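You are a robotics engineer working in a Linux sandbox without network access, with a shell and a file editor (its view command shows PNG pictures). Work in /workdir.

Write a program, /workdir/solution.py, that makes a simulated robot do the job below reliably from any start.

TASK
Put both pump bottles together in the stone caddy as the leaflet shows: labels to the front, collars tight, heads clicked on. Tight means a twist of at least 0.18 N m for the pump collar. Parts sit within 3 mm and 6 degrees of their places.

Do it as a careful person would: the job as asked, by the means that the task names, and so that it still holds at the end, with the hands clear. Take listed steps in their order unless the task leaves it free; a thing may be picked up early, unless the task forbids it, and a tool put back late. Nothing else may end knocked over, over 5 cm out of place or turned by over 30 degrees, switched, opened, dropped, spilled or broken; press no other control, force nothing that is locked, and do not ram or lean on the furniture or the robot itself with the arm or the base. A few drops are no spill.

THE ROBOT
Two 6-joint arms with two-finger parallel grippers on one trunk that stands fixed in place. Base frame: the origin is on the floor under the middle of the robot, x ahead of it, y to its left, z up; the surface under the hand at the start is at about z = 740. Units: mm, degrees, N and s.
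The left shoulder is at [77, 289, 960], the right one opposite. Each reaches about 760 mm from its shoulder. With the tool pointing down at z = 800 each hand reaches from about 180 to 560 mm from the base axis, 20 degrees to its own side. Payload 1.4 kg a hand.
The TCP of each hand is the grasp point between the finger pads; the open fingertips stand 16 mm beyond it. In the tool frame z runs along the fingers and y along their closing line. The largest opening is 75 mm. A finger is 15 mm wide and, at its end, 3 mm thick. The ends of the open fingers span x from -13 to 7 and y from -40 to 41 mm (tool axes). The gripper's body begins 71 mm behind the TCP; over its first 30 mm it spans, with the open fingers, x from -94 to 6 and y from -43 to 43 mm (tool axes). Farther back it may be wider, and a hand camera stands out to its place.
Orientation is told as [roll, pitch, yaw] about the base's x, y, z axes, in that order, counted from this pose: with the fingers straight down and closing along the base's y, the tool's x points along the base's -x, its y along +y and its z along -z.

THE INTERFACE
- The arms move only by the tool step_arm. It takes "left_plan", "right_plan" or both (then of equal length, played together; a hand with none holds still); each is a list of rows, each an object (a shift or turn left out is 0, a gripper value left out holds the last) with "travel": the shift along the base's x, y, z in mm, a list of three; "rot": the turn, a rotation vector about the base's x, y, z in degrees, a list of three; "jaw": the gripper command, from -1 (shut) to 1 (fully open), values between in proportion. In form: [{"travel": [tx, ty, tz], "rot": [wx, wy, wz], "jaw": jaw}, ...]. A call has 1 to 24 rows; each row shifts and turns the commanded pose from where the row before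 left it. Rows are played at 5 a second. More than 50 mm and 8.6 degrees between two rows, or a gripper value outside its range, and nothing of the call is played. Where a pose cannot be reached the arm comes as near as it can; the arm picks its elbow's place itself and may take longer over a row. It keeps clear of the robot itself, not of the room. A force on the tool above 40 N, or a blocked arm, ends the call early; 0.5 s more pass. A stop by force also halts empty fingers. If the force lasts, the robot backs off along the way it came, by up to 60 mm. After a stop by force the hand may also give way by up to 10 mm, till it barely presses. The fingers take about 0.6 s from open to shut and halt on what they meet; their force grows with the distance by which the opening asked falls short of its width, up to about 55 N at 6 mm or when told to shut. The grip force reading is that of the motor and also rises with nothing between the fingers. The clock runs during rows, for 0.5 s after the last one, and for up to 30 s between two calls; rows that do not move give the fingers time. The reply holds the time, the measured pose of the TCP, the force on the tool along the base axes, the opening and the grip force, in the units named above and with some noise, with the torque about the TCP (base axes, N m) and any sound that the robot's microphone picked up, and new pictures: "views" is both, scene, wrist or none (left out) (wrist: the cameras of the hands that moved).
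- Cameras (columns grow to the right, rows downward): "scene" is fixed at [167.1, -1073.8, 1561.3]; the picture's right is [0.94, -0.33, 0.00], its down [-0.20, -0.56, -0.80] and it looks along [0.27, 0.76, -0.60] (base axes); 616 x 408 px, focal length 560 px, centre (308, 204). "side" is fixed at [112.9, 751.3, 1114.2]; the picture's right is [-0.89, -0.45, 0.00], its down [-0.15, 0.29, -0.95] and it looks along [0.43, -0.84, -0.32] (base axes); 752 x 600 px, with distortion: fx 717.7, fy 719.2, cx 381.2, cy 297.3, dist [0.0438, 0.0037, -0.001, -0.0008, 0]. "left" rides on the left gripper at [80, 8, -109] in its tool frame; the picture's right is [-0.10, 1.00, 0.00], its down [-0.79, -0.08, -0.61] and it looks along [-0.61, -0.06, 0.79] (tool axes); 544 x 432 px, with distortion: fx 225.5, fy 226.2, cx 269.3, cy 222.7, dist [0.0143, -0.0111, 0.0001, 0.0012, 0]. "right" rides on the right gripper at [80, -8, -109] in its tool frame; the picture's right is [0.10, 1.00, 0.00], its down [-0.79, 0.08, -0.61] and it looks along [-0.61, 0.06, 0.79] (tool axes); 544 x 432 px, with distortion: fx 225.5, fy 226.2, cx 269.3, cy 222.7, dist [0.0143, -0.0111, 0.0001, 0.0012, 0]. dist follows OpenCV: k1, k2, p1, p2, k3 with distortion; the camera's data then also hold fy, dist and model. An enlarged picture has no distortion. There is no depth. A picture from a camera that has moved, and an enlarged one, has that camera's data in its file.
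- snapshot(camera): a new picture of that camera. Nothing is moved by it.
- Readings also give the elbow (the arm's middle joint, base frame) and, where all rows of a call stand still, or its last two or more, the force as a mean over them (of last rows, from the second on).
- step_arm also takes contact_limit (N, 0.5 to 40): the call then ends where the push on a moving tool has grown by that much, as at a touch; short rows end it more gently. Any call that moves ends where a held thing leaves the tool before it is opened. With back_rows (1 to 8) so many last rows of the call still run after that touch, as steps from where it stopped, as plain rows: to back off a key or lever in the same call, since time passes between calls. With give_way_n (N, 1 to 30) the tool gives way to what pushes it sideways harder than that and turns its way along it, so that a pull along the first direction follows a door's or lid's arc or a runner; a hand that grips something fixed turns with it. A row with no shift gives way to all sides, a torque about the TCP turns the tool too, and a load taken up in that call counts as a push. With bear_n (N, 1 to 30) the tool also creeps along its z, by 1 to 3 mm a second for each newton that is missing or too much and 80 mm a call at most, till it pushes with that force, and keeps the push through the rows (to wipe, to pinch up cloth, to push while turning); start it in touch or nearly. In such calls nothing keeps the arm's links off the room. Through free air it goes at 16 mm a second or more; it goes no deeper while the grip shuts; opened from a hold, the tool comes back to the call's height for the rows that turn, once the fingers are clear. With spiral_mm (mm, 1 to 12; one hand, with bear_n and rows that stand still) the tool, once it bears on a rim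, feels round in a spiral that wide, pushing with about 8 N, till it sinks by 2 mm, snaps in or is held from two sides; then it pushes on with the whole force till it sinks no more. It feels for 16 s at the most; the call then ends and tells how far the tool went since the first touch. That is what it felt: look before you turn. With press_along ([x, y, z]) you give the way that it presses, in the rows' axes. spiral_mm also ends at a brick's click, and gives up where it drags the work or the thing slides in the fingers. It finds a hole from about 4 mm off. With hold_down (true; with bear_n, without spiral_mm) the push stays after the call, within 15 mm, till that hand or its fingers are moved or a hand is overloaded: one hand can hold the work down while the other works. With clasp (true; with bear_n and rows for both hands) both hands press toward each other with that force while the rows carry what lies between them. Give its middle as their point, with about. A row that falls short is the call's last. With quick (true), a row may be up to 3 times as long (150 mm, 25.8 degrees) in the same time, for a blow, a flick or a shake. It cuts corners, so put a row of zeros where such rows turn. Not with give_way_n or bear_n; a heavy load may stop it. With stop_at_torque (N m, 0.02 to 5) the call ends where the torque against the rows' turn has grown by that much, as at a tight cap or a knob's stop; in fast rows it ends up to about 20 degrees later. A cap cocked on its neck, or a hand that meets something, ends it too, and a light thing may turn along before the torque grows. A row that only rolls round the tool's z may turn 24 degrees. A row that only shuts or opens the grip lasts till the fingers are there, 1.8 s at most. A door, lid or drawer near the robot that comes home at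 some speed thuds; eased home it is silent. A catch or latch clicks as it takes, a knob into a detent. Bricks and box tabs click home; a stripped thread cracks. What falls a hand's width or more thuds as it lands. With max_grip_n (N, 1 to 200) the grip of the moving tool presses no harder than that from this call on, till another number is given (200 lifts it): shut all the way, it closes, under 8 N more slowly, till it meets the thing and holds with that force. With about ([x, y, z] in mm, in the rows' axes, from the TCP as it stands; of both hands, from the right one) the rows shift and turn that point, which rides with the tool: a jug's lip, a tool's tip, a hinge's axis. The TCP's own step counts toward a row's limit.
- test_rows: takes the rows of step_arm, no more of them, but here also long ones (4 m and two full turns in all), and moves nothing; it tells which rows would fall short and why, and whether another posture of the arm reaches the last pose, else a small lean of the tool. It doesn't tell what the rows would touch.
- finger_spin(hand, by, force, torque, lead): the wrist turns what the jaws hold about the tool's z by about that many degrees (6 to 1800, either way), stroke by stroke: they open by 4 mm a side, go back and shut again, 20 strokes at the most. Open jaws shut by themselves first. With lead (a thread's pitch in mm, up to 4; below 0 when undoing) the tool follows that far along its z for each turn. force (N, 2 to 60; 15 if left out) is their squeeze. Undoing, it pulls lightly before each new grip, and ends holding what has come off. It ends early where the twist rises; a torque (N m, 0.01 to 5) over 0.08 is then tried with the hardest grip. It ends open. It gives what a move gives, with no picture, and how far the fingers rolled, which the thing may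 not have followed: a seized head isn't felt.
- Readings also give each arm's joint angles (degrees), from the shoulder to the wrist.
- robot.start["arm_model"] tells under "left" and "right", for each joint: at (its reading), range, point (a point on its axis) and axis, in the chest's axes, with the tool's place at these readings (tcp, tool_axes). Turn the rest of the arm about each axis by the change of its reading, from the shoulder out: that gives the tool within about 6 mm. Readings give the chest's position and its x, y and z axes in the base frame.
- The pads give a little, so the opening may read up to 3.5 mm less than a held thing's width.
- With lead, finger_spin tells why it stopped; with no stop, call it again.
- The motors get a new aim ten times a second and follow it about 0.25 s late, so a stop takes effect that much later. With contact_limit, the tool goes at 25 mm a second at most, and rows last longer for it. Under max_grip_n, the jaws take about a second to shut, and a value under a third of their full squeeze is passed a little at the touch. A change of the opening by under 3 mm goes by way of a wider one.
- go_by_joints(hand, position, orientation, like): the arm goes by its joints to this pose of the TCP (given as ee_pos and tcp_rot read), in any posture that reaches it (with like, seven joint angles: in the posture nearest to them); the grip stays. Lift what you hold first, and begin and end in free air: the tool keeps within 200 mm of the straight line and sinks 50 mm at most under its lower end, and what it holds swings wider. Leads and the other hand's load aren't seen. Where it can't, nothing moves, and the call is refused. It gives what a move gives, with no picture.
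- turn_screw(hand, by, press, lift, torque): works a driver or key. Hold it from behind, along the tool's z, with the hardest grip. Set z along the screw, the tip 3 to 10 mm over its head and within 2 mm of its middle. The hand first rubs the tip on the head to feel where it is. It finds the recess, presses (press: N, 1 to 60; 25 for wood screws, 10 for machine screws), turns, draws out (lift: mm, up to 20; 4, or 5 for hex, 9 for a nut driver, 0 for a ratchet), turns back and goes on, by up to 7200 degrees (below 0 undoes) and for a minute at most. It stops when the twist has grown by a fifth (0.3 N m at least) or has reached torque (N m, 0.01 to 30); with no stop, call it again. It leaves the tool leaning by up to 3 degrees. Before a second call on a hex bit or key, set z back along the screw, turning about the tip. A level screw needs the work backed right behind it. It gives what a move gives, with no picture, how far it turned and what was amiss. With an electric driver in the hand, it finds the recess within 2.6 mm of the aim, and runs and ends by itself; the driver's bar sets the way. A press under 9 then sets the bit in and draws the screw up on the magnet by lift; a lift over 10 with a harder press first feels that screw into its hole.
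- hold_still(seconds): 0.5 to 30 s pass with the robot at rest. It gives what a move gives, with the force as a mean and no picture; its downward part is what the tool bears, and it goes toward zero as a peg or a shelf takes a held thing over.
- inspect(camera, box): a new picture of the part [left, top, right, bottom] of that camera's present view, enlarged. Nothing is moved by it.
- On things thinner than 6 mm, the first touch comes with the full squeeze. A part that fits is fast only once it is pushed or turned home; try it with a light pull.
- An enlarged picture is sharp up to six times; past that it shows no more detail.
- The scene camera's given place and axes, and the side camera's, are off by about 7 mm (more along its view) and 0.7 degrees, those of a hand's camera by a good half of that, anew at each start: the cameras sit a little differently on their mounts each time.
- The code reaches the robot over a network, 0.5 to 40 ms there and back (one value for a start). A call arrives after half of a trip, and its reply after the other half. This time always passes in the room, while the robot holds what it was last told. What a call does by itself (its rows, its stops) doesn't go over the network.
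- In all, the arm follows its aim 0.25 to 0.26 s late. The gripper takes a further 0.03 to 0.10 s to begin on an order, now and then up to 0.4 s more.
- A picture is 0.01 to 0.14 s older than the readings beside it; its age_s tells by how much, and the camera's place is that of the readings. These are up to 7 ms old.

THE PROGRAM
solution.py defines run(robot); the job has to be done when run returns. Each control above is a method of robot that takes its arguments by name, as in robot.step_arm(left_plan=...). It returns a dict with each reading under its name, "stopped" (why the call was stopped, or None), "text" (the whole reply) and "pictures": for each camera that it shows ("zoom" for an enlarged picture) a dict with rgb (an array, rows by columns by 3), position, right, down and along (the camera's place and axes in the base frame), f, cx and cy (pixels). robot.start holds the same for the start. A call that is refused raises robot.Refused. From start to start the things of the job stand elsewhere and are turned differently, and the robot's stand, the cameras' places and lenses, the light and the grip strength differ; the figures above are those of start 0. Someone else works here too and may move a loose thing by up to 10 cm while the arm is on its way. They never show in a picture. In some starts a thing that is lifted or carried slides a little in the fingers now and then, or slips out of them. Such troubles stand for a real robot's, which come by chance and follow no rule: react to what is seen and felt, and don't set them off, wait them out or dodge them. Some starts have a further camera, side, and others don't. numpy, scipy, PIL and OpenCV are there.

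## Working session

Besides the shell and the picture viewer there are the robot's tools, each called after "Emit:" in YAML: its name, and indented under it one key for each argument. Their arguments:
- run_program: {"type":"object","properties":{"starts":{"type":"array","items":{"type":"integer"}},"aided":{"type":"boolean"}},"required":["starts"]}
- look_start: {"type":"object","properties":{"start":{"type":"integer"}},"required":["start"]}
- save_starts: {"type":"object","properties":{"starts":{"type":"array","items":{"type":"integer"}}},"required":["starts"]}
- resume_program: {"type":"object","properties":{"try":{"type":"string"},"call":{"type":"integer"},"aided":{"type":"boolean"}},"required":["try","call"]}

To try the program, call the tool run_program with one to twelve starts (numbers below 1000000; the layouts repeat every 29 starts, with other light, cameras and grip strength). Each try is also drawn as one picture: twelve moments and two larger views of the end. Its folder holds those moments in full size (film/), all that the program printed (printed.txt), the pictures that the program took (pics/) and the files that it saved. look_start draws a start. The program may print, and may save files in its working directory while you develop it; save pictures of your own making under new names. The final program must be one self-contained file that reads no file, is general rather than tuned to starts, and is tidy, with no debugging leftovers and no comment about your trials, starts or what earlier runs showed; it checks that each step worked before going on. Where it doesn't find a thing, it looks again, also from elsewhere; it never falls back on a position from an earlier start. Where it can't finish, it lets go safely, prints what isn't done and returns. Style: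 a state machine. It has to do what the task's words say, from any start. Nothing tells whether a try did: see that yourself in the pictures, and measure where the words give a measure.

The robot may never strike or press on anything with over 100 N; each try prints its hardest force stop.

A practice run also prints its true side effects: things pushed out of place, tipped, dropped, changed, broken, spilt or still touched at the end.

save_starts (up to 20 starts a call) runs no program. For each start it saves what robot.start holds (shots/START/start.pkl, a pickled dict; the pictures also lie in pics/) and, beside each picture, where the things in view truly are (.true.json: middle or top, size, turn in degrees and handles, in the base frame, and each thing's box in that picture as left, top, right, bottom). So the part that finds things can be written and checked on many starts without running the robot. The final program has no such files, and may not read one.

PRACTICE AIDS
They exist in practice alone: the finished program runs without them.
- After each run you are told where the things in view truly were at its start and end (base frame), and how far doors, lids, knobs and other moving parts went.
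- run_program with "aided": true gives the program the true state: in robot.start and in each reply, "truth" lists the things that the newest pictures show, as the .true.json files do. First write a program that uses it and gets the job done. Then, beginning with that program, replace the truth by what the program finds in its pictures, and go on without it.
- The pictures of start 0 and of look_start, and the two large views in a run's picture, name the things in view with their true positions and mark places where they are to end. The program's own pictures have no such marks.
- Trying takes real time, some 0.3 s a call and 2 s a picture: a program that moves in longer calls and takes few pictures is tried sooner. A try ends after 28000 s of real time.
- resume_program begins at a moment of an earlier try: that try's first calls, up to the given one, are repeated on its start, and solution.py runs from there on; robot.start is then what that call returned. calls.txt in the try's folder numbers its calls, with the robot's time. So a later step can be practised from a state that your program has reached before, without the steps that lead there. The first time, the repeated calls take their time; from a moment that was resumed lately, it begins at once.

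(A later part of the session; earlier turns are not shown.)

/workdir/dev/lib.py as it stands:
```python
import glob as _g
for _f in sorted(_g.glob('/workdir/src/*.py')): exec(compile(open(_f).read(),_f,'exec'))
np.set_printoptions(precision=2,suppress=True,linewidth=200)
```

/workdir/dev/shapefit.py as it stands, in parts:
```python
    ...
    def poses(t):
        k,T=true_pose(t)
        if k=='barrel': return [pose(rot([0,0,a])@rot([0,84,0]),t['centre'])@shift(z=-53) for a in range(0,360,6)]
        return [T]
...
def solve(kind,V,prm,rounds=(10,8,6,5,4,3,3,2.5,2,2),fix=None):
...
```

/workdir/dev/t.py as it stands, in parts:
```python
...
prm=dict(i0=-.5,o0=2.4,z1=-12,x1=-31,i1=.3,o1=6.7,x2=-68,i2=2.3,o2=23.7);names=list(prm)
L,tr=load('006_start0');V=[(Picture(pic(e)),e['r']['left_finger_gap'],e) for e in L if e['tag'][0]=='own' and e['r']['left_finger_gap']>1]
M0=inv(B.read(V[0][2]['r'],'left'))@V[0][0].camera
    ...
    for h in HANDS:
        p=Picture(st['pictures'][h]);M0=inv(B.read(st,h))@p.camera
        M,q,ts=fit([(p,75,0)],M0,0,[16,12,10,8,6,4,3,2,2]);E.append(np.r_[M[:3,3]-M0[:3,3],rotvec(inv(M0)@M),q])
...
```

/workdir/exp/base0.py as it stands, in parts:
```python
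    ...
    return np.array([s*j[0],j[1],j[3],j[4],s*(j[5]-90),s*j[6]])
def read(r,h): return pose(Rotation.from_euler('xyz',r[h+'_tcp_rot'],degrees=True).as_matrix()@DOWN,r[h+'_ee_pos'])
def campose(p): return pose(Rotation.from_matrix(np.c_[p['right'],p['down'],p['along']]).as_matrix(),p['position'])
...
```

View /workdir/tmp/a.png

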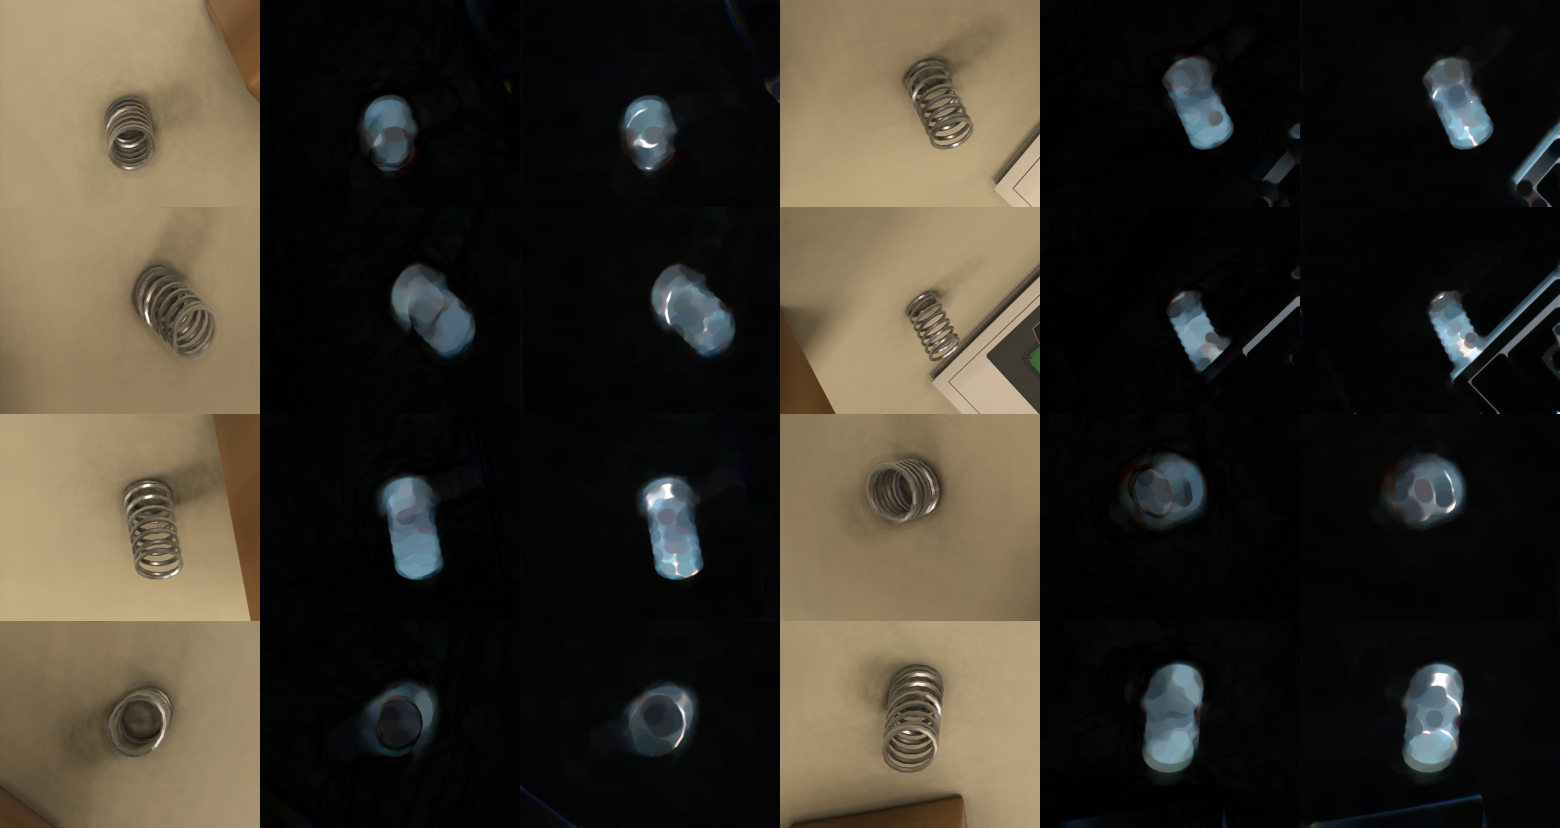

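```bash
cd /workdir; mkdir -p old; cp -r src old/src_v0; cp dev/lib.py old/
cat > src/00_head.py <<'E'
"""Assembles the two pump bottles in the stone caddy, step by step as the leaflet shows.

The outlines of the things are fitted to enlarged pictures. A Kalman filter gathers these fits
into one belief about the things, the cameras and the errors of both arms; all moves are planned
in that belief. The job itself is the state machine at the end of the file.

Units are mm, degrees, N and s. A pose is a 4x4 matrix in the robot's base frame.
"""
import copy
import functools
import itertools
import math
from collections import Counter, namedtuple

import cv2
import numpy as np
from scipy.sparse.csgraph import dijkstra
from scipy.spatial import ConvexHull
from scipy.spatial.transform import Rotation

cv2.setNumThreads(1)

# ---------------------------------------------------------------------------- geometry

X, Y, Z = range(3)
UP = np.array([0.0, 0.0, 1.0])
DEG = math.pi / 180
TABLE = 740.0
norm = np.linalg.norm


def unit(v):
    v = np.asarray(v, float)
    return v / np.maximum(norm(v, axis=-1, keepdims=True), 1e-12)


def pose(turn=np.eye(3), place=(0, 0, 0)):
    matrix = np.eye(4)
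    matrix[:3, :3] = turn[:3, :3]
    matrix[:3, 3] = place
    return matrix


def shift(x=0.0, y=0.0, z=0.0):
    return pose(place=(x, y, z))


def spin(axis, degrees):
    """The turn about a coordinate axis, for one angle or an array of them."""
    a, b = (axis + 1) % 3, (axis + 2) % 3
    matrix = np.zeros(np.shape(degrees) + (4, 4)) + np.eye(4)
    matrix[..., a, a] = matrix[..., b, b] = np.cos(np.radians(degrees))
    matrix[..., b, a] = np.sin(np.radians(degrees))
    matrix[..., a, b] = -matrix[..., b, a]
    return matrix


def rot(vector):
    return cv2.Rodrigues(np.asarray(vector, float) * DEG)[0]


def rotvec(matrix):
    return Rotation.from_matrix(matrix[..., :3, :3]).as_rotvec(degrees=True)


def inv(matrix):
    return np.linalg.inv(matrix)


def apply(matrix, points):
    """Points moved by one pose, or by each of an array of poses."""
    place = matrix[:3, 3] if matrix.ndim == 2 else matrix[..., None, :3, 3]
    return np.asarray(points, float) @ matrix[..., :3, :3].swapaxes(-1, -2) + place


def screw(step):
    """The pose of a six-vector of shift and rotation vector."""
    return pose(rot(step[3:]), step[:3])


def unscrew(matrix):
    return np.r_[matrix[:3, 3], rotvec(matrix)]


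def carried(local):
    """Takes a small step of a frame to the step of a frame that rides on it at the given pose."""
    back = local[:3, :3].T
    x, y, z = local[:3, 3] * DEG
    matrix = np.zeros((6, 6))
    matrix[:3, :3] = matrix[3:, 3:] = back
    matrix[:3, 3:] = back @ [[0, z, -y], [-z, 0, x], [y, -x, 0]]
    return matrix


def angle(a, b):
    return np.degrees(np.arccos(np.clip((unit(a) * unit(b)).sum(-1), -1, 1)))


def swing(a, b):
    """The shortest rotation that takes direction a to direction b."""
    return rot(unit(np.cross(a, b)) * angle(a, b))


def wrap(degrees):
    return (degrees + 180) % 360 - 180


def heading(vector):
    return math.degrees(math.atan2(vector[1], vector[0]))


E
cat > src/10_shapes.py <<'E'
# ---------------------------------------------------------------------------- shapes


class Solid:
    """A convex piece of a thing."""

    def __init__(self, points):
        self.points = np.asarray(points, float)
        hull = ConvexHull(self.points)
        self.planes = hull.equations[np.unique(hull.equations.round(4), axis=0, return_index=True)[1]]
        self.middle = self.points.mean(0)
        self.radius = norm(self.points - self.middle, axis=1).max()
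        face, corner = np.nonzero(hull.neighbors > np.arange(hull.nsimplex)[:, None])
        sides = hull.equations[np.c_[face, hull.neighbors[face, corner]]]
        ends = np.c_[hull.simplices[face, (corner + 1) % 3], hull.simplices[face, (corner + 2) % 3]]
        bent = (sides[:, 0, :3] * sides[:, 1, :3]).sum(1) < 0.99999
        self.edges, self.sides = self.points[ends[bent]], sides[bent]

    def hides(self, eye, points, grow):
        """Which points lie in or behind this piece, seen from the eye."""
        rays = points - eye
        result = np.zeros(len(points), bool)
        reach = np.clip(rays @ (self.middle - eye) / (rays * rays).sum(1), 0, 1)
        near = norm(eye + reach[:, None] * rays - self.middle, axis=1) < self.radius + abs(grow)
        if near.any():
            height = self.planes[:, :3] @ eye + self.planes[:, 3] - grow
            slope = rays[near] @ self.planes[:, :3].T + 1e-12
            crossing = -height / slope
            enter = np.where(slope < 0, crossing, 0).max(1)
            leave = np.where(slope > 0, crossing, 1).min(1)
            result[near] = np.maximum(enter, 0) < np.minimum(leave, 1)
        return result

    def outline(self, eye):
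        """The edges of the silhouette, each running so that edge x ray points outwards."""
        edges = self.edges[(self.sides @ np.r_[eye, 1] > 0).sum(1) == 1]
        a, b = edges[:, 0], edges[:, 1]
        inward = (np.cross(b - a, a - eye) * (a - self.middle)).sum(1) < 0
        edges[inward] = edges[inward, ::-1]
        return edges


class Shape:
    """Convex pieces, lines on their faces, and the change of colour that sets the whole off.

    rough is how far the true outline may stray from this one; a coiled shape is seen by its texture.
    """

    def __init__(self, pieces, tint, marks=(), rough=0.15, coiled=False):
        self.solids = [Solid(piece) for piece in pieces]
        self.tint, self.rough, self.coiled = np.array(tint, np.float32), rough, coiled
        self.marks = [np.stack([loop, np.roll(loop, 1, 0)], 1) for loop in marks]
        self.points = np.vstack(pieces)
        self.middle = (self.points.min(0) + self.points.max(0)) / 2
        self.radius = norm(self.points - self.middle, axis=1).max()

    def hides(self, eye, points, grow=-0.05):
        return np.any([solid.hides(eye, points, grow) for solid in self.solids], axis=0)

    def contour(self, eye, count):
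        """Points spread evenly over the edges that the eye sees, their tangents, and which are outermost."""
        edges = np.vstack([solid.outline(eye) for solid in self.solids] + self.marks)
        a, b = edges[:, 0], edges[:, 1]
        length = norm(unit(a - eye) - unit(b - eye), axis=1) + 1e-12
        at = (np.arange(count) + 0.5) / count * length.sum()
        edge = np.searchsorted(length.cumsum(), at)
        points = b[edge] + (a - b)[edge] * ((length.cumsum()[edge] - at) / length[edge])[:, None]
        tangents = unit(b - a)[edge]
        beyond = points + 0.8 * unit(np.cross(tangents, points - eye))
        outer = ~self.hides(eye, eye + 3 * (beyond - eye))
        seen = ~self.hides(eye, points) & (outer | bool(self.marks))
        return points[seen], tangents[seen], outer[seen]


def ring(radius, z, count=40):
    turn = np.arange(count) * 2 * math.pi / count
    return np.c_[radius * np.cos(turn), radius * np.sin(turn), np.full(count, float(z))]


def lathe(*profile):
    return np.vstack([ring(radius, z) for radius, z in profile])


def oblong(half_x, half_y, corner, z, x=0.0, y=0.0):
    """A level rectangle with rounded corners."""
    points = []
    for quarter, (sx, sy) in enumerate(((1, 1), (-1, 1), (-1, -1), (1, -1))):
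        for turn in np.radians([0, 45, 90]) + quarter * math.pi / 2:
            points.append([x + sx * (half_x - corner) + corner * math.cos(turn),
                           y + sy * (half_y - corner) + corner * math.sin(turn), z])
    return np.array(points)


def box(xs, ys, zs):
    return np.array(list(itertools.product(xs, ys, zs)), float)


def spout(*sections):
    """Upright sections (y, half width, half height, middle height) along the y axis."""
    return np.vstack([oblong(wide, high, 0.55 * high, y, y=z)[:, [0, 2, 1]] for y, wide, high, z in sections])


def bottle_shape(tint):
    body = np.vstack([oblong(25, 25, 6.8, 0), oblong(25, 25, 6.8, 81), ring(16.6, 94.7)])
    return Shape([body, lathe((16.6, 93.7), (17, 99.3), (16.55, 108))], tint, [ring(13.6, 108)], rough=0.25)


def finger_pieces(side, gap):
    """One finger as its own hand's camera sees it, in the tool frame."""
    sections = [box(xs, side * (gap / 2 + np.array(ys)), [z]) for z, xs, ys in (
        (16, (-5, 4), (0, 2.2)), (14, (-7.5, 6), (0, 2.7)), (-11.9, (-31, 6), (0.8, 7)), (-53, (-68, 6), (3, 23.7)))]
    return [np.vstack(sections[:3]), np.vstack(sections[2:])]


DARK = (-0.45, -0.45, -0.1)
POCKET_X = {"amber": -52.0, "green": 52.0}
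FINGER_SHAPES = {side: Shape(finger_pieces(side, 0), DARK) for side in (-1, 1)}
GRIPPER_SHAPE = Shape([box((-94, 6), (-60, 60), (-92, -53)), box((-74, -14), (-30, 30), (-190, -90))], DARK)
SHAPES = {
    "caddy": Shape([np.vstack([oblong(100 - bevel, 47.9 - bevel, 2.5, z)
                               for bevel, z in ((1, 3.8), (0, 4.8), (0, 31), (1, 32))])], DARK, rough=0.3),
    "stand": Shape([box((-70, 70), (-35, 35), (0, 76))], (0.6, -0.4, -0.8),
                   [ring(13.8, 76) + [x, 0, 0] for x in (-35, 35)], rough=0.5),
    "amber": bottle_shape((0.6, -0.4, -0.6)),
    "green": bottle_shape((-1, 1.2, -0.6)),
    "barrel": Shape([lathe((2.05, 0), (2.85, 0.8), (2.85, 57)), lathe((3.8, 56.2), (13.05, 64.1), (13.05, 95)),
                     lathe((16.2, 94), (16.2, 97)), lathe((13.2, 96), (13.2, 106))], (-1.2, -1.2, 2.8),
                    [ring(13.2, 106), ring(16.2, 94), ring(16.2, 97)]),
    "spring": Shape([lathe((7.8, 0), (8.3, 0.7), (8.3, 25.3), (7.8, 26))], (0.4, 0.4, 0.4), rough=0.4, coiled=True),
    "piston": Shape([lathe((9.67, 0), (9.67, 2.2)), lathe((8.8, 1), (8.8, 9)), lathe((8.8, 7), (9.65, 8.5), (9.65, 9.5)),
                     lathe((5.6, 8.5), (5.6, 47), (4.7, 48))], (-0.7, 0, 0.7), [ring(3, 48)]),
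    "collar": Shape([lathe((20.5, 0), (20.7, 18.3), (17.45, 21.5)), lathe((17.07, 20.5), (17.07, 27.2), (14.84, 29.3))],
                    DARK, [ring(6.1, 29.3)], rough=0.2),
    "head": Shape([lathe((10.73, 0), (10.73, 9.4)), lathe((13.67, 8.4), (17, 12.84), (17, 21.5), (14.04, 25)),
                   spout((-12, 10.6, 4.8, 18.6), (-27.8, 7.8, 3.2, 20), (-38, 4.8, 3.25, 18.2))],
                  DARK, [ring(14.04, 25)], rough=0.25),
}

# For keeping clear, a thing is a few blocks with rounded corners along its own z axis.
Block = namedtuple("Block", "half_x half_y corner foot top y", defaults=[0.0])


def post(radius, foot, top):
    return Block(radius, radius, radius, foot, top)


def block_distance(points, block):
    dx = abs(points[..., 0]) - block.half_x + block.corner
    dy = abs(points[..., 1] - block.y) - block.half_y + block.corner
    flat = np.hypot(np.maximum(dx, 0), np.maximum(dy, 0)) + np.minimum(np.maximum(dx, dy), 0) - block.corner
    high = abs(points[..., 2] - (block.foot + block.top) / 2) - (block.top - block.foot) / 2
    return np.hypot(np.maximum(flat, 0), np.maximum(high, 0)) + np.minimum(np.maximum(flat, high), 0)


BOTTLE_BLOCKS = [Block(25, 25, 7, 0, 88), post(17, 88, 108)]
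BLOCKS = {
    "caddy": [Block(100, 48, 2, 0, 32)],
    "stand": [Block(70, 35, 0, 0, 76)],
    "amber": BOTTLE_BLOCKS,
    "green": BOTTLE_BLOCKS,
    "barrel": [post(3, 0, 60), post(13.2, 60, 106), post(16.2, 94, 97)],
    "spring": [post(8.4, 0, 26)],
    "piston": [post(9.7, 0, 10), post(5.6, 10, 48)],
    "collar": [post(20.7, 0, 29.3)],
    "head": [post(17, 0, 25), Block(8, 13, 4, 14, 24, -25)],
}


E
cat > src/20_vision.py <<'E'
# ---------------------------------------------------------------------------- pictures

PIXEL_CENTRE = 0.5
BLACK_LEVEL = 12.0
CONTOUR_POINTS = 260
INDEPENDENT_POINTS = 30


def camera_pose(data):
    return pose(Rotation.from_matrix(np.c_[data["right"], data["down"], data["along"]]).as_matrix(), data["position"])


def morph(image, operation, size):
    kernel = cv2.getStructuringElement(cv2.MORPH_ELLIPSE, (max(int(size) | 1, 3),) * 2)
    return cv2.morphologyEx(image, operation, kernel)


class Picture:
    """An undistorted picture, with the camera that took it."""

    def __init__(self, camera, data):
        self.camera, self.rgb = camera, np.ascontiguousarray(data["rgb"], np.uint8)
        self.f, self.centre = data["f"], np.array([data["cx"], data["cy"]]) - PIXEL_CENTRE
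        self.size = np.array(self.rgb.shape[1::-1])
        if data.get("dist") is not None:
            given = np.array([[self.f, 0, self.centre[0]], [0, data["fy"], self.centre[1]], [0, 0, 1]])
            ideal = given.copy()
            ideal[1, 1] = self.f
            maps = cv2.initUndistortRectifyMap(given, np.asarray(data["dist"], float), None, ideal,
                                               self.rgb.shape[1::-1], cv2.CV_32FC1)
            self.rgb = cv2.remap(self.rgb, *maps, cv2.INTER_CUBIC, borderMode=cv2.BORDER_REPLICATE)
        self.smooth = cv2.GaussianBlur(self.rgb.astype(np.float32), (0, 0), 0.7)

    def pixels(self, local):
        return self.f * local[..., :2] / np.maximum(local[..., 2:], 1) + self.centre

    def project(self, points):
        return self.pixels(apply(inv(self.camera.pose), points))

    def on_level(self, pixels, z):
        """Where the rays through these pixels meet the level plane at height z."""
        eye = self.camera.pose
        flat = (np.asarray(pixels, float) - self.centre) / self.f
        rays = unit(np.concatenate([flat, np.ones_like(flat[..., :1])], -1)) @ eye[:3, :3].T
        return eye[:3, 3] + rays * (z - eye[2, 3]) / np.minimum(rays[..., 2:], -0.02)

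    def holds(self, pixels, border=3):
        return ((pixels > border) & (pixels < self.size - 1 - border)).all(-1)

    def sample(self, pixels):
        pixels = pixels.astype(np.float32)
        return cv2.remap(self.smooth, pixels[..., 0], pixels[..., 1], cv2.INTER_LINEAR,
                         borderMode=cv2.BORDER_REPLICATE)

    def showing(self, image):
        other = copy.copy(self)
        other.smooth = image
        return other

    def coils(self, scale):
        """The same view, bright where wires lie side by side; scale is in pixels per mm."""
        shrink = min(1.0, 3.5 / scale)
        grey = cv2.resize(self.smooth.mean(2), None, fx=shrink, fy=shrink, interpolation=cv2.INTER_AREA)
        bright, dark = (morph(grey, way, 1.9 * scale * shrink) for way in (cv2.MORPH_CLOSE, cv2.MORPH_OPEN))
        wires = np.clip((bright - dark) / (bright + 3 * BLACK_LEVEL) - 0.07, 0, 0.16) * 1000
        filled = cv2.GaussianBlur(morph(wires, cv2.MORPH_CLOSE, 5.5 * scale * shrink), (0, 0), 0.8)
        return self.showing(cv2.merge([cv2.resize(filled, self.rgb.shape[1::-1], interpolation=cv2.INTER_CUBIC)
                                       .clip(0)] * 3))


class Trace:
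    """The contour of a shape, placed in a camera's frame, as it should appear in a picture."""

    def __init__(self, picture, shape, placed, hidden):
        points, tangents, outer = shape.contour(inv(placed)[:3, 3], CONTOUR_POINTS)
        local = apply(placed, points)
        pixels = picture.pixels(local)
        seen = picture.holds(pixels) & (local[:, 2] > 20)
        seen[seen] = ~hidden(local[seen])
        self.share = seen[outer].sum() / max(outer.sum(), 1)
        self.picture, self.tint = picture, shape.tint
        self.pixels, self.outer = pixels[seen], outer[seen]
        planes = np.cross(tangents[seen] @ placed[:3, :3].T, local[seen])
        planes /= np.maximum(norm(planes[:, :2], axis=1, keepdims=True), 1e-9)
        self.normals = planes[:, :2]
        pull = planes * picture.f / local[seen, 2:] @ placed[:3, :3]
        self.slopes = np.c_[pull, np.cross(points[seen], pull) * DEG]

    def contrast(self, inside, outside):
        """How much the change of colour across the contour looks like this shape's edge."""
        change = 2 * (inside - outside) / (inside + outside + 2 * BLACK_LEVEL)
        size = np.sqrt((change * change) @ np.full(3, 1 / 3, np.float32))
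        return np.where(self.outer[:, None], np.clip(change @ self.tint, 0.15 * size, 2 * size), size)

    def measure(self, reach):
        """The offset along each normal to the most likely edge, and that edge's contrast."""
        steps = np.arange(-math.ceil(reach) - 2, math.ceil(reach) + 3)
        line = self.pixels[:, None] + steps[:, None] * self.normals[:, None]
        along = self.normals[:, None, ::-1] * [1.2, -1.2]
        colours = sum(self.picture.sample(line + side * along) for side in (-1, 0, 1)) / 3
        slope = norm(colours[:, :-2] - colours[:, 2:], axis=2)
        before, here, after = slope[:, :-2], slope[:, 1:-1], slope[:, 2:]
        peak = 0.5 * (before - after) / np.minimum(before - 2 * here + after, -1e-6)
        offsets = steps[2:-2] + np.clip(peak, -0.5, 0.5)
        strength = self.contrast(colours[:, 1:-3], colours[:, 3:-1]) * ((here >= before) & (here >= after))
        best = np.argmax(strength / (strength + 0.3) * np.exp(-0.7 * (offsets / reach) ** 2), axis=1)
        index = np.arange(len(best))
        return offsets[index, best], strength[index, best]

    def sweep(self, shifts, stride):
        """How well the contour matches the picture at each of these shifts."""
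        blurred = self.picture.showing(cv2.GaussianBlur(self.picture.smooth, (0, 0), 0.35 * stride))
        sides = [blurred.sample((self.pixels + side * stride * self.normals)[:, None] + shifts) for side in (-0.8, 0.8)]
        strength = self.contrast(*sides)
        return np.average(strength / (strength + 0.2), 0, np.where(self.outer, 1, 0.3))


class Fit:
    """A shape fitted to a picture, from a placement in the camera's frame and its covariance.

    step is the change to that placement and information what the picture tells about it. share is
    the part of the outline that is in view, and match the part of that on which an edge was found.
    """

    def __init__(self, picture, shape, placed, spread, hidden):
        self.shape, self.placed, self.spread, self.hidden = shape, placed, spread, hidden
        self.scale = picture.f / max(apply(placed, shape.middle)[2], 40)
        self.picture = picture.coils(self.scale) if shape.coiled else picture
        self.noise = math.hypot(0.4, shape.rough * self.scale)
        self.step, self.information, self.match, self.share, self.surprise = np.zeros(6), None, 0.0, 0.0, 0.0
        if self.retrace():
            last = max(2.0, 2.5 * self.noise)
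            first = max(self.search(), 1.5 * last)
            for reach in [first, *np.geomspace(first, last, 2 + int(2.2 * math.log(first / last)))]:
                if not self.retrace():
                    self.match = 0.0
                    return
                self.improve(reach)

    def retrace(self):
        self.trace = Trace(self.picture, self.shape, self.placed @ screw(self.step), self.hidden)
        self.share = self.trace.share
        return self.trace.outer.sum() >= 15

    def search(self):
        """Slides the contour to its best match; returns how far its points may then still be off."""
        middles = self.picture.pixels(np.array([apply(self.placed @ screw(step), self.shape.middle)
                                                for step in 0.1 * np.eye(7, 6)]))
        drift = 10 * (middles[:6] - middles[6]).T
        across = drift @ self.spread @ drift.T
        gain = self.spread @ drift.T @ inv(across)
        slopes = self.trace.slopes
        stray = math.sqrt(np.mean((slopes @ (self.spread - gain @ drift @ self.spread) * slopes).sum(1)))
        reach = 3.5 * math.sqrt(np.linalg.eigvalsh(across)[1])
        stride = max(1.5, min(max(stray, self.noise), 2.5 * self.scale), reach / 28)
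        steps = np.arange(-math.ceil(reach / stride), math.ceil(reach / stride) + 1) * stride
        shifts = np.stack(np.meshgrid(steps, steps), -1).reshape(-1, 2)
        odds = (shifts @ inv(across) * shifts).sum(1)
        shifts, odds = shifts[odds < 13], odds[odds < 13]
        self.step = gain @ shifts[np.argmax(self.trace.sweep(shifts, stride) * (1 - 0.012 * odds))]
        return min(max(1.5 * stride, 2.5 * stray), 8 * self.scale, 40)

    def improve(self, reach):
        """A robust Gauss-Newton step; the seventh unknown is how much the outline seems swollen."""
        trace = self.trace
        offsets, strength = trace.measure(reach)
        slopes = np.c_[trace.slopes, trace.outer]
        prior = np.zeros((7, 7))
        prior[:6, :6], prior[6, 6] = inv(self.spread), (0.5 * self.noise) ** -2
        trust = strength / (strength + 0.08) * np.where(trace.outer, 1, 0.4)
        trust *= INDEPENDENT_POINTS / CONTOUR_POINTS / max(self.noise, 0.25 * reach) ** 2
        change = np.zeros(7)
        for width in (0.9, 0.6, 0.5):
            weights = trust / (1 + ((offsets - slopes @ change) / (width * reach)) ** 2) ** 2
            normal = slopes.T @ (slopes * weights[:, None])
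            change = np.linalg.solve(normal + prior, slopes.T @ (weights * offsets) - prior[:, :6] @ self.step)
        self.step = self.step + change[:6]
        self.information = normal[:6, :6] - np.outer(normal[6, :6], normal[6, :6]) / (normal[6, 6] + prior[6, 6])
        self.found = (abs(offsets - slopes @ change) < 2 * self.noise) & (strength > 0.07)
        self.match = self.found[trace.outer].mean()
        self.surprise = self.step @ prior[:6, :6] @ self.step


E
cat > src/30_arm.py <<'E'
# ---------------------------------------------------------------------------- kinematics

HANDS = ("left", "right")
SIDE = {"left": 1, "right": -1}
SHOULDER = {"left": np.array([60.0, 300.0, 960.0]), "right": np.array([60.0, -300.0, 960.0])}
UPPER_ARM, FOREARM, WRIST, SHOULDER_OFFSET, FOREARM_BEND = 264.0, 252.24, 74.0, 20.0, 13.76
WRIST_TO_TCP = np.array([44.0, 0.0, 166.3])
LOWEST = np.array([-148.0, -88.0, 20.0, -88.0, -88.0, -118.0])
HIGHEST = np.array([148.0, 118.0, 175.0, 88.0, 88.0, 118.0])
TOOL_DOWN = spin(Y, 180)


def links(joints):
    """The poses of upper arm, forearm, wrist and tool, seen from the shoulder, for one posture or many."""
    upper = spin(Z, joints[..., 0]) @ shift(x=SHOULDER_OFFSET) @ spin(Y, joints[..., 1])
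    forearm = upper @ shift(z=UPPER_ARM) @ spin(Y, joints[..., 2] - FOREARM_BEND)
    wrist = forearm @ shift(z=FOREARM) @ spin(Y, joints[..., 3] + FOREARM_BEND)
    tool = wrist @ shift(z=WRIST) @ spin(X, joints[..., 4]) @ spin(Z, joints[..., 5]) @ shift(*WRIST_TO_TCP)
    return upper, forearm, wrist, tool


def forward(joints):
    return links(joints)[-1]


def inverse(tools):
    """Joint angles for tool poses seen from the shoulder. Beyond reach the elbow comes out under its range."""
    turn = tools[..., :3, :3]
    wrist = tools[..., :3, 3] - turn @ WRIST_TO_TCP
    bearing = np.arctan2(wrist[..., 1], wrist[..., 0])
    cos, sin = np.cos(bearing)[..., None], np.sin(bearing)[..., None]
    outward, across = cos * turn[..., 0, :] + sin * turn[..., 1, :], cos * turn[..., 1, :] - sin * turn[..., 0, :]
    pitch = np.arctan2(outward[..., 2], turn[..., 2, 2]) % (2 * math.pi)
    out = np.hypot(wrist[..., 0], wrist[..., 1]) - SHOULDER_OFFSET - WRIST * np.sin(pitch)
    high = wrist[..., 2] - WRIST * np.cos(pitch)
    stretch = (out ** 2 + high ** 2 - UPPER_ARM ** 2 - FOREARM ** 2) / (2 * UPPER_ARM * FOREARM)
    bend = np.arccos(np.clip(stretch, -1, 1))
    upper = np.arctan2(out, high) - np.arctan2(FOREARM * np.sin(bend), UPPER_ARM + FOREARM * np.cos(bend))
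    elbow = bend + FOREARM_BEND * DEG - np.maximum(stretch - 1, 0)
    sideways, roll = -np.arcsin(np.clip(across[..., 2], -1, 1)), np.arctan2(across[..., 0], across[..., 1])
    return np.degrees(np.stack([bearing, upper, elbow, pitch - upper - elbow, sideways, roll], -1))


def leeway(joints):
    """Degrees left to the nearest joint limit; a nearly straight elbow counts by the reach that is left."""
    room = np.minimum(joints - LOWEST, HIGHEST - joints).min(-1)
    bend = np.maximum(joints[..., 2] - FOREARM_BEND, 0)
    return np.minimum(room, 0.0196 * bend ** 2 - 1)


# Sections of a finger: z, x of its sloping edge, thickness. Its straight edge is at FINGER_FRONT.
FINGER = np.array([[16, -6, 2.5], [-12, -31, 6.5], [-27, -45, 13], [-40, -60, 19], [-51, -94, 24], [-68, -94, 24]])
FINGER_FRONT = 6.0
PAD = np.array([-1.5, 0.0, 8.0])
FULL_GAP = 75.0
LINK_BALLS = [np.array([(0, 0, z, 48.0) for z in np.linspace(0, UPPER_ARM, 6)]),
              np.array([(0, 0, z, 45.0) for z in np.linspace(50, FOREARM, 5)]),
              np.array([(50, 0, 0, 45.0), (50, 0, WRIST, 45.0)])]


@functools.lru_cache
def hand_balls(gap):
    """Balls (x, y, z, radius) in the tool frame that fill the fingers, the gripper and its camera.

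    They are the more generous the farther they lie from the pads, where the pose is known best.
    """
    balls = []
    for z in (14.5, 9, 3, -4, -12, -22, -33, -45, -58):
        back, thick = (np.interp(-z, -FINGER[:, 0], FINGER[:, k]) for k in (1, 2))
        count = 2 + int((FINGER_FRONT - back - thick) / max(14, 1.3 * thick))
        for x in np.linspace(back + thick / 2, FINGER_FRONT - thick / 2, count):
            balls += [(x, side * (gap + thick) / 2, z, thick / 2) for side in (-1, 1)]
    balls += [(-88, side * (gap / 2 + y), -58, 8) for side in (-1, 1) for y in (5, 19)]
    balls += [(x, y, -78, 15) for x in (-84, -58, -31, -5) for y in (-32, -11, 11, 32)]
    balls += [(-44, 0, z, 30) for z in (-105, -135, -165)] + [(-83, 0, -98, 18)]
    balls += [(x, 0, -120, 12) for x in (0, 20, 40, 60)] + [(88, y, -120, 19) for y in (-7, 7)]
    balls = np.array(balls, float)
    balls[:, 3] += 0.025 * norm(balls[:, [0, 2]] - PAD[[0, 2]], axis=1)
    return balls


def place_balls(poses, balls):
    places = apply(poses, balls[:, :3])
    return np.concatenate([places, np.broadcast_to(balls[:, 3:], places.shape[:-1] + (1,))], -1)


E
cat > src/40_belief.py <<'E'
# ---------------------------------------------------------------------------- belief

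WOBBLE = np.array([0.8, 0.8, 0.8, 0.25, 0.25, 0.25])
WOBBLE_RANGE = 50.0


def variances(spread):
    return np.diag(np.square(np.asarray(spread, float)))


class Belief:
    """An error-state Kalman filter over a tree of frames."""

    def __init__(self):
        self.frames, self.covariance = [], np.zeros((0, 0))

    def enrol(self, frame, spread):
        first = len(self.covariance)
        self.frames.append(frame)
        self.covariance = np.pad(self.covariance, (0, 6))
        self.covariance[first:, first:] = variances(spread)
        return slice(first, first + 6)

    def between(self, origin, frame):
        """The pose of a frame seen from another (None is the room), and its slopes by the state."""
        if origin is None:
            return frame.pose, frame.slopes()
        placed = inv(origin.pose) @ frame.pose
        return placed, frame.slopes() - carried(placed) @ origin.slopes()

    def spread(self, origin, frame):
        slopes = self.between(origin, frame)[1]
        return slopes @ self.covariance @ slopes.T

    def absorb(self, origin, frame, step, information, floor):
        """Takes in a best estimate of the pose between two frames, made with a prior widened by the floor."""
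        placed, slopes = self.between(origin, frame)
        shared = self.covariance @ slopes.T
        spread = slopes @ shared
        loose = inv(spread + floor)
        aim = placed @ screw(spread @ loose @ step)
        for _ in range(3):
            change = shared @ loose @ step
            for other in self.frames:
                other.nudge(change[other.block])
            step = unscrew(inv(frame.pose) @ origin.pose @ aim)
        self.covariance -= shared @ information @ inv(np.eye(6) + (spread + floor) @ information) @ shared.T
        self.covariance = (self.covariance + self.covariance.T) / 2

    def expect(self, origin, frame, placed, spread, pivot=np.eye(4)):
        """Takes in that a frame must have about this pose in another, with a spread at the pivot in it."""
        floor = 1e-4 * np.eye(6)
        information = carried(pivot).T @ inv(variances(spread)) @ carried(pivot)
        miss = unscrew(inv(frame.pose) @ origin.pose @ placed)
        step = np.linalg.solve(information + inv(self.spread(origin, frame) + floor), information @ miss)
        self.absorb(origin, frame, step, information, floor)


class Frame:
    """A pose in a parent frame (None is the room) that is known within some spread."""

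    def __init__(self, belief, parent, local, spread):
        self.belief, self.parent, self.local = belief, parent, local
        self.block = belief.enrol(self, spread)

    @property
    def pose(self):
        return self.parent.pose @ self.local if self.parent else self.local

    def own_slopes(self):
        return np.eye(6)

    def slopes(self):
        """The step of this frame, in its own axes, per unit of each state."""
        slopes = np.zeros((6, len(self.belief.covariance)))
        slopes[:, self.block] = self.own_slopes()
        return slopes + carried(self.local) @ self.parent.slopes() if self.parent else slopes

    def nudge(self, step):
        self.local = self.local @ screw(step)

    def loosen(self, spread, axes=None):
        """Adds doubt, in the frame's own axes or along and about those of the given pose."""
        carry = np.eye(6) if axes is None else carried(inv(axes) @ self.pose)
        self.belief.covariance[self.block, self.block] += carry @ variances(spread) @ carry.T

    def fade(self, keep):
        self.belief.covariance[self.block] *= keep
        self.belief.covariance[:, self.block] *= keep

    def attach(self, parent):
        """From now on the frame rides on this parent, from where it is."""
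        self.local, slopes = self.belief.between(parent, self)
        self.parent = parent
        covariance = self.belief.covariance
        covariance[self.block] = slopes @ covariance
        covariance[:, self.block] = covariance @ slopes.T

    def rides_on(self, other):
        return self is other or bool(self.parent and self.parent.rides_on(other))


class Linkage(Frame):
    """The chain of joints from shoulder to tool; its states are the errors of the joint readings."""

    def __init__(self, belief, parent, joints):
        self.joints, self.offsets = joints, np.zeros(6)
        super().__init__(belief, parent, forward(joints), (0.8, 0.8, 1.2, 2.2, 2.2, 2.2))

    def own_slopes(self):
        steps = inv(self.local) @ forward(self.joints + self.offsets + 0.1 * np.eye(6))
        return 10 * np.c_[steps[:, :3, 3], rotvec(steps)].T

    def nudge(self, step):
        self.offsets = self.offsets + step
        self.bend(self.joints)

    def bend(self, joints):
        self.joints, self.local = joints, forward(joints + self.offsets)


class Camera(Frame):
    def __init__(self, belief, parent, local, spread, name, data):
        super().__init__(belief, parent, local, spread)
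        self.name, self.f, self.centre = name, data["f"], np.array([data["cx"], data["cy"]])
        self.size = np.array(np.shape(data["rgb"])[1::-1])


class Arm:
    """An arm as its motors read it, and where its tool and its camera are believed to be."""

    def __init__(self, belief, name, start):
        self.name, self.gap, self.held = name, start[name + "_finger_gap"], None
        self.shoulder = shift(*SHOULDER[name])
        self.rest = np.array([50.0 * SIDE[name], 10, 90, 80, 0, 0])
        read, picture = self.reading(start), start["pictures"][name]
        self.mount = inv(read) @ camera_pose(picture)
        self.base = Frame(belief, None, self.shoulder, (6, 6, 6, 0.8, 0.8, 0.8))
        self.linkage = Linkage(belief, self.base, inverse(inv(self.shoulder) @ read))
        self.wobble = Frame(belief, self.linkage, np.eye(4), WOBBLE)
        self.tool = Frame(belief, self.wobble, np.eye(4), (2, 2, 2, 0.6, 0.6, 0.6))
        self.camera = Camera(belief, self.tool, self.mount, (3.5, 3.5, 4.5, 0.35, 0.35, 0.35), name, picture)

    @property
    def joints(self):
        return self.linkage.joints

    def reading(self, reply):
        turn = Rotation.from_euler("xyz", reply[self.name + "_tcp_rot"], degrees=True).as_matrix()
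        return pose(turn, reply[self.name + "_ee_pos"]) @ TOOL_DOWN

    def follow(self, read):
        """Takes a new reading of the tool; what was learnt about the old posture alone fades."""
        joints = inverse(inv(self.shoulder) @ read)
        keep = math.exp(-norm(joints - self.joints) / WOBBLE_RANGE)
        self.linkage.bend(joints)
        self.wobble.local = screw(keep * unscrew(self.wobble.local))
        self.wobble.fade(keep)
        self.wobble.loosen(WOBBLE * math.sqrt(1 - keep * keep))

    def tool_at(self, joints):
        return self.base.pose @ forward(joints + self.linkage.offsets) @ (self.wobble.local @ self.tool.local)

    def joints_for(self, tools):
        return inverse(inv(self.base.pose) @ tools @ inv(self.wobble.local @ self.tool.local)) - self.linkage.offsets

    def link_balls(self, joints):
        chain = links(joints + self.linkage.offsets)
        return np.concatenate([place_balls(self.base.pose @ link, balls) for link, balls in zip(chain, LINK_BALLS)], -2)

    def balls(self, joints, gap, cargo=None):
        balls = hand_balls(round(gap))
        if cargo:
            balls = np.vstack([balls, place_balls(cargo.local, cargo.balls)])
        return np.concatenate([self.link_balls(joints), place_balls(self.tool_at(joints), balls)], -2)


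class Thing(Frame):
    """A thing of the job. Its origin is at its foot, z is its axis and -y its front."""

    def __init__(self, belief, kind):
        super().__init__(belief, None, np.eye(4), np.zeros(6))
        self.kind, self.shape, self.blocks, self.known = kind, SHAPES[kind], BLOCKS[kind], False
        balls = []
        for block in self.blocks:
            radius = block.corner + math.hypot(block.half_x - block.corner, block.half_y - block.corner)
            levels = np.linspace(block.foot, block.top, 3 + int((block.top - block.foot) / max(radius, 10)))
            balls += [(0, block.y, z, radius) for z in levels[1:-1]]
        self.balls = np.array(balls)

    @property
    def middle(self):
        return apply(self.pose, self.shape.middle)

    def put(self, parent, local, spread):
        """Forgets where the thing was. The spread is along and about the room's axes, at its middle."""
        self.parent, self.local = parent, local
        self.fade(0)
        self.unsettle(spread)

    def unsettle(self, spread):
        self.loosen(spread, shift(*self.middle))


E
```

```text
(no output)
```

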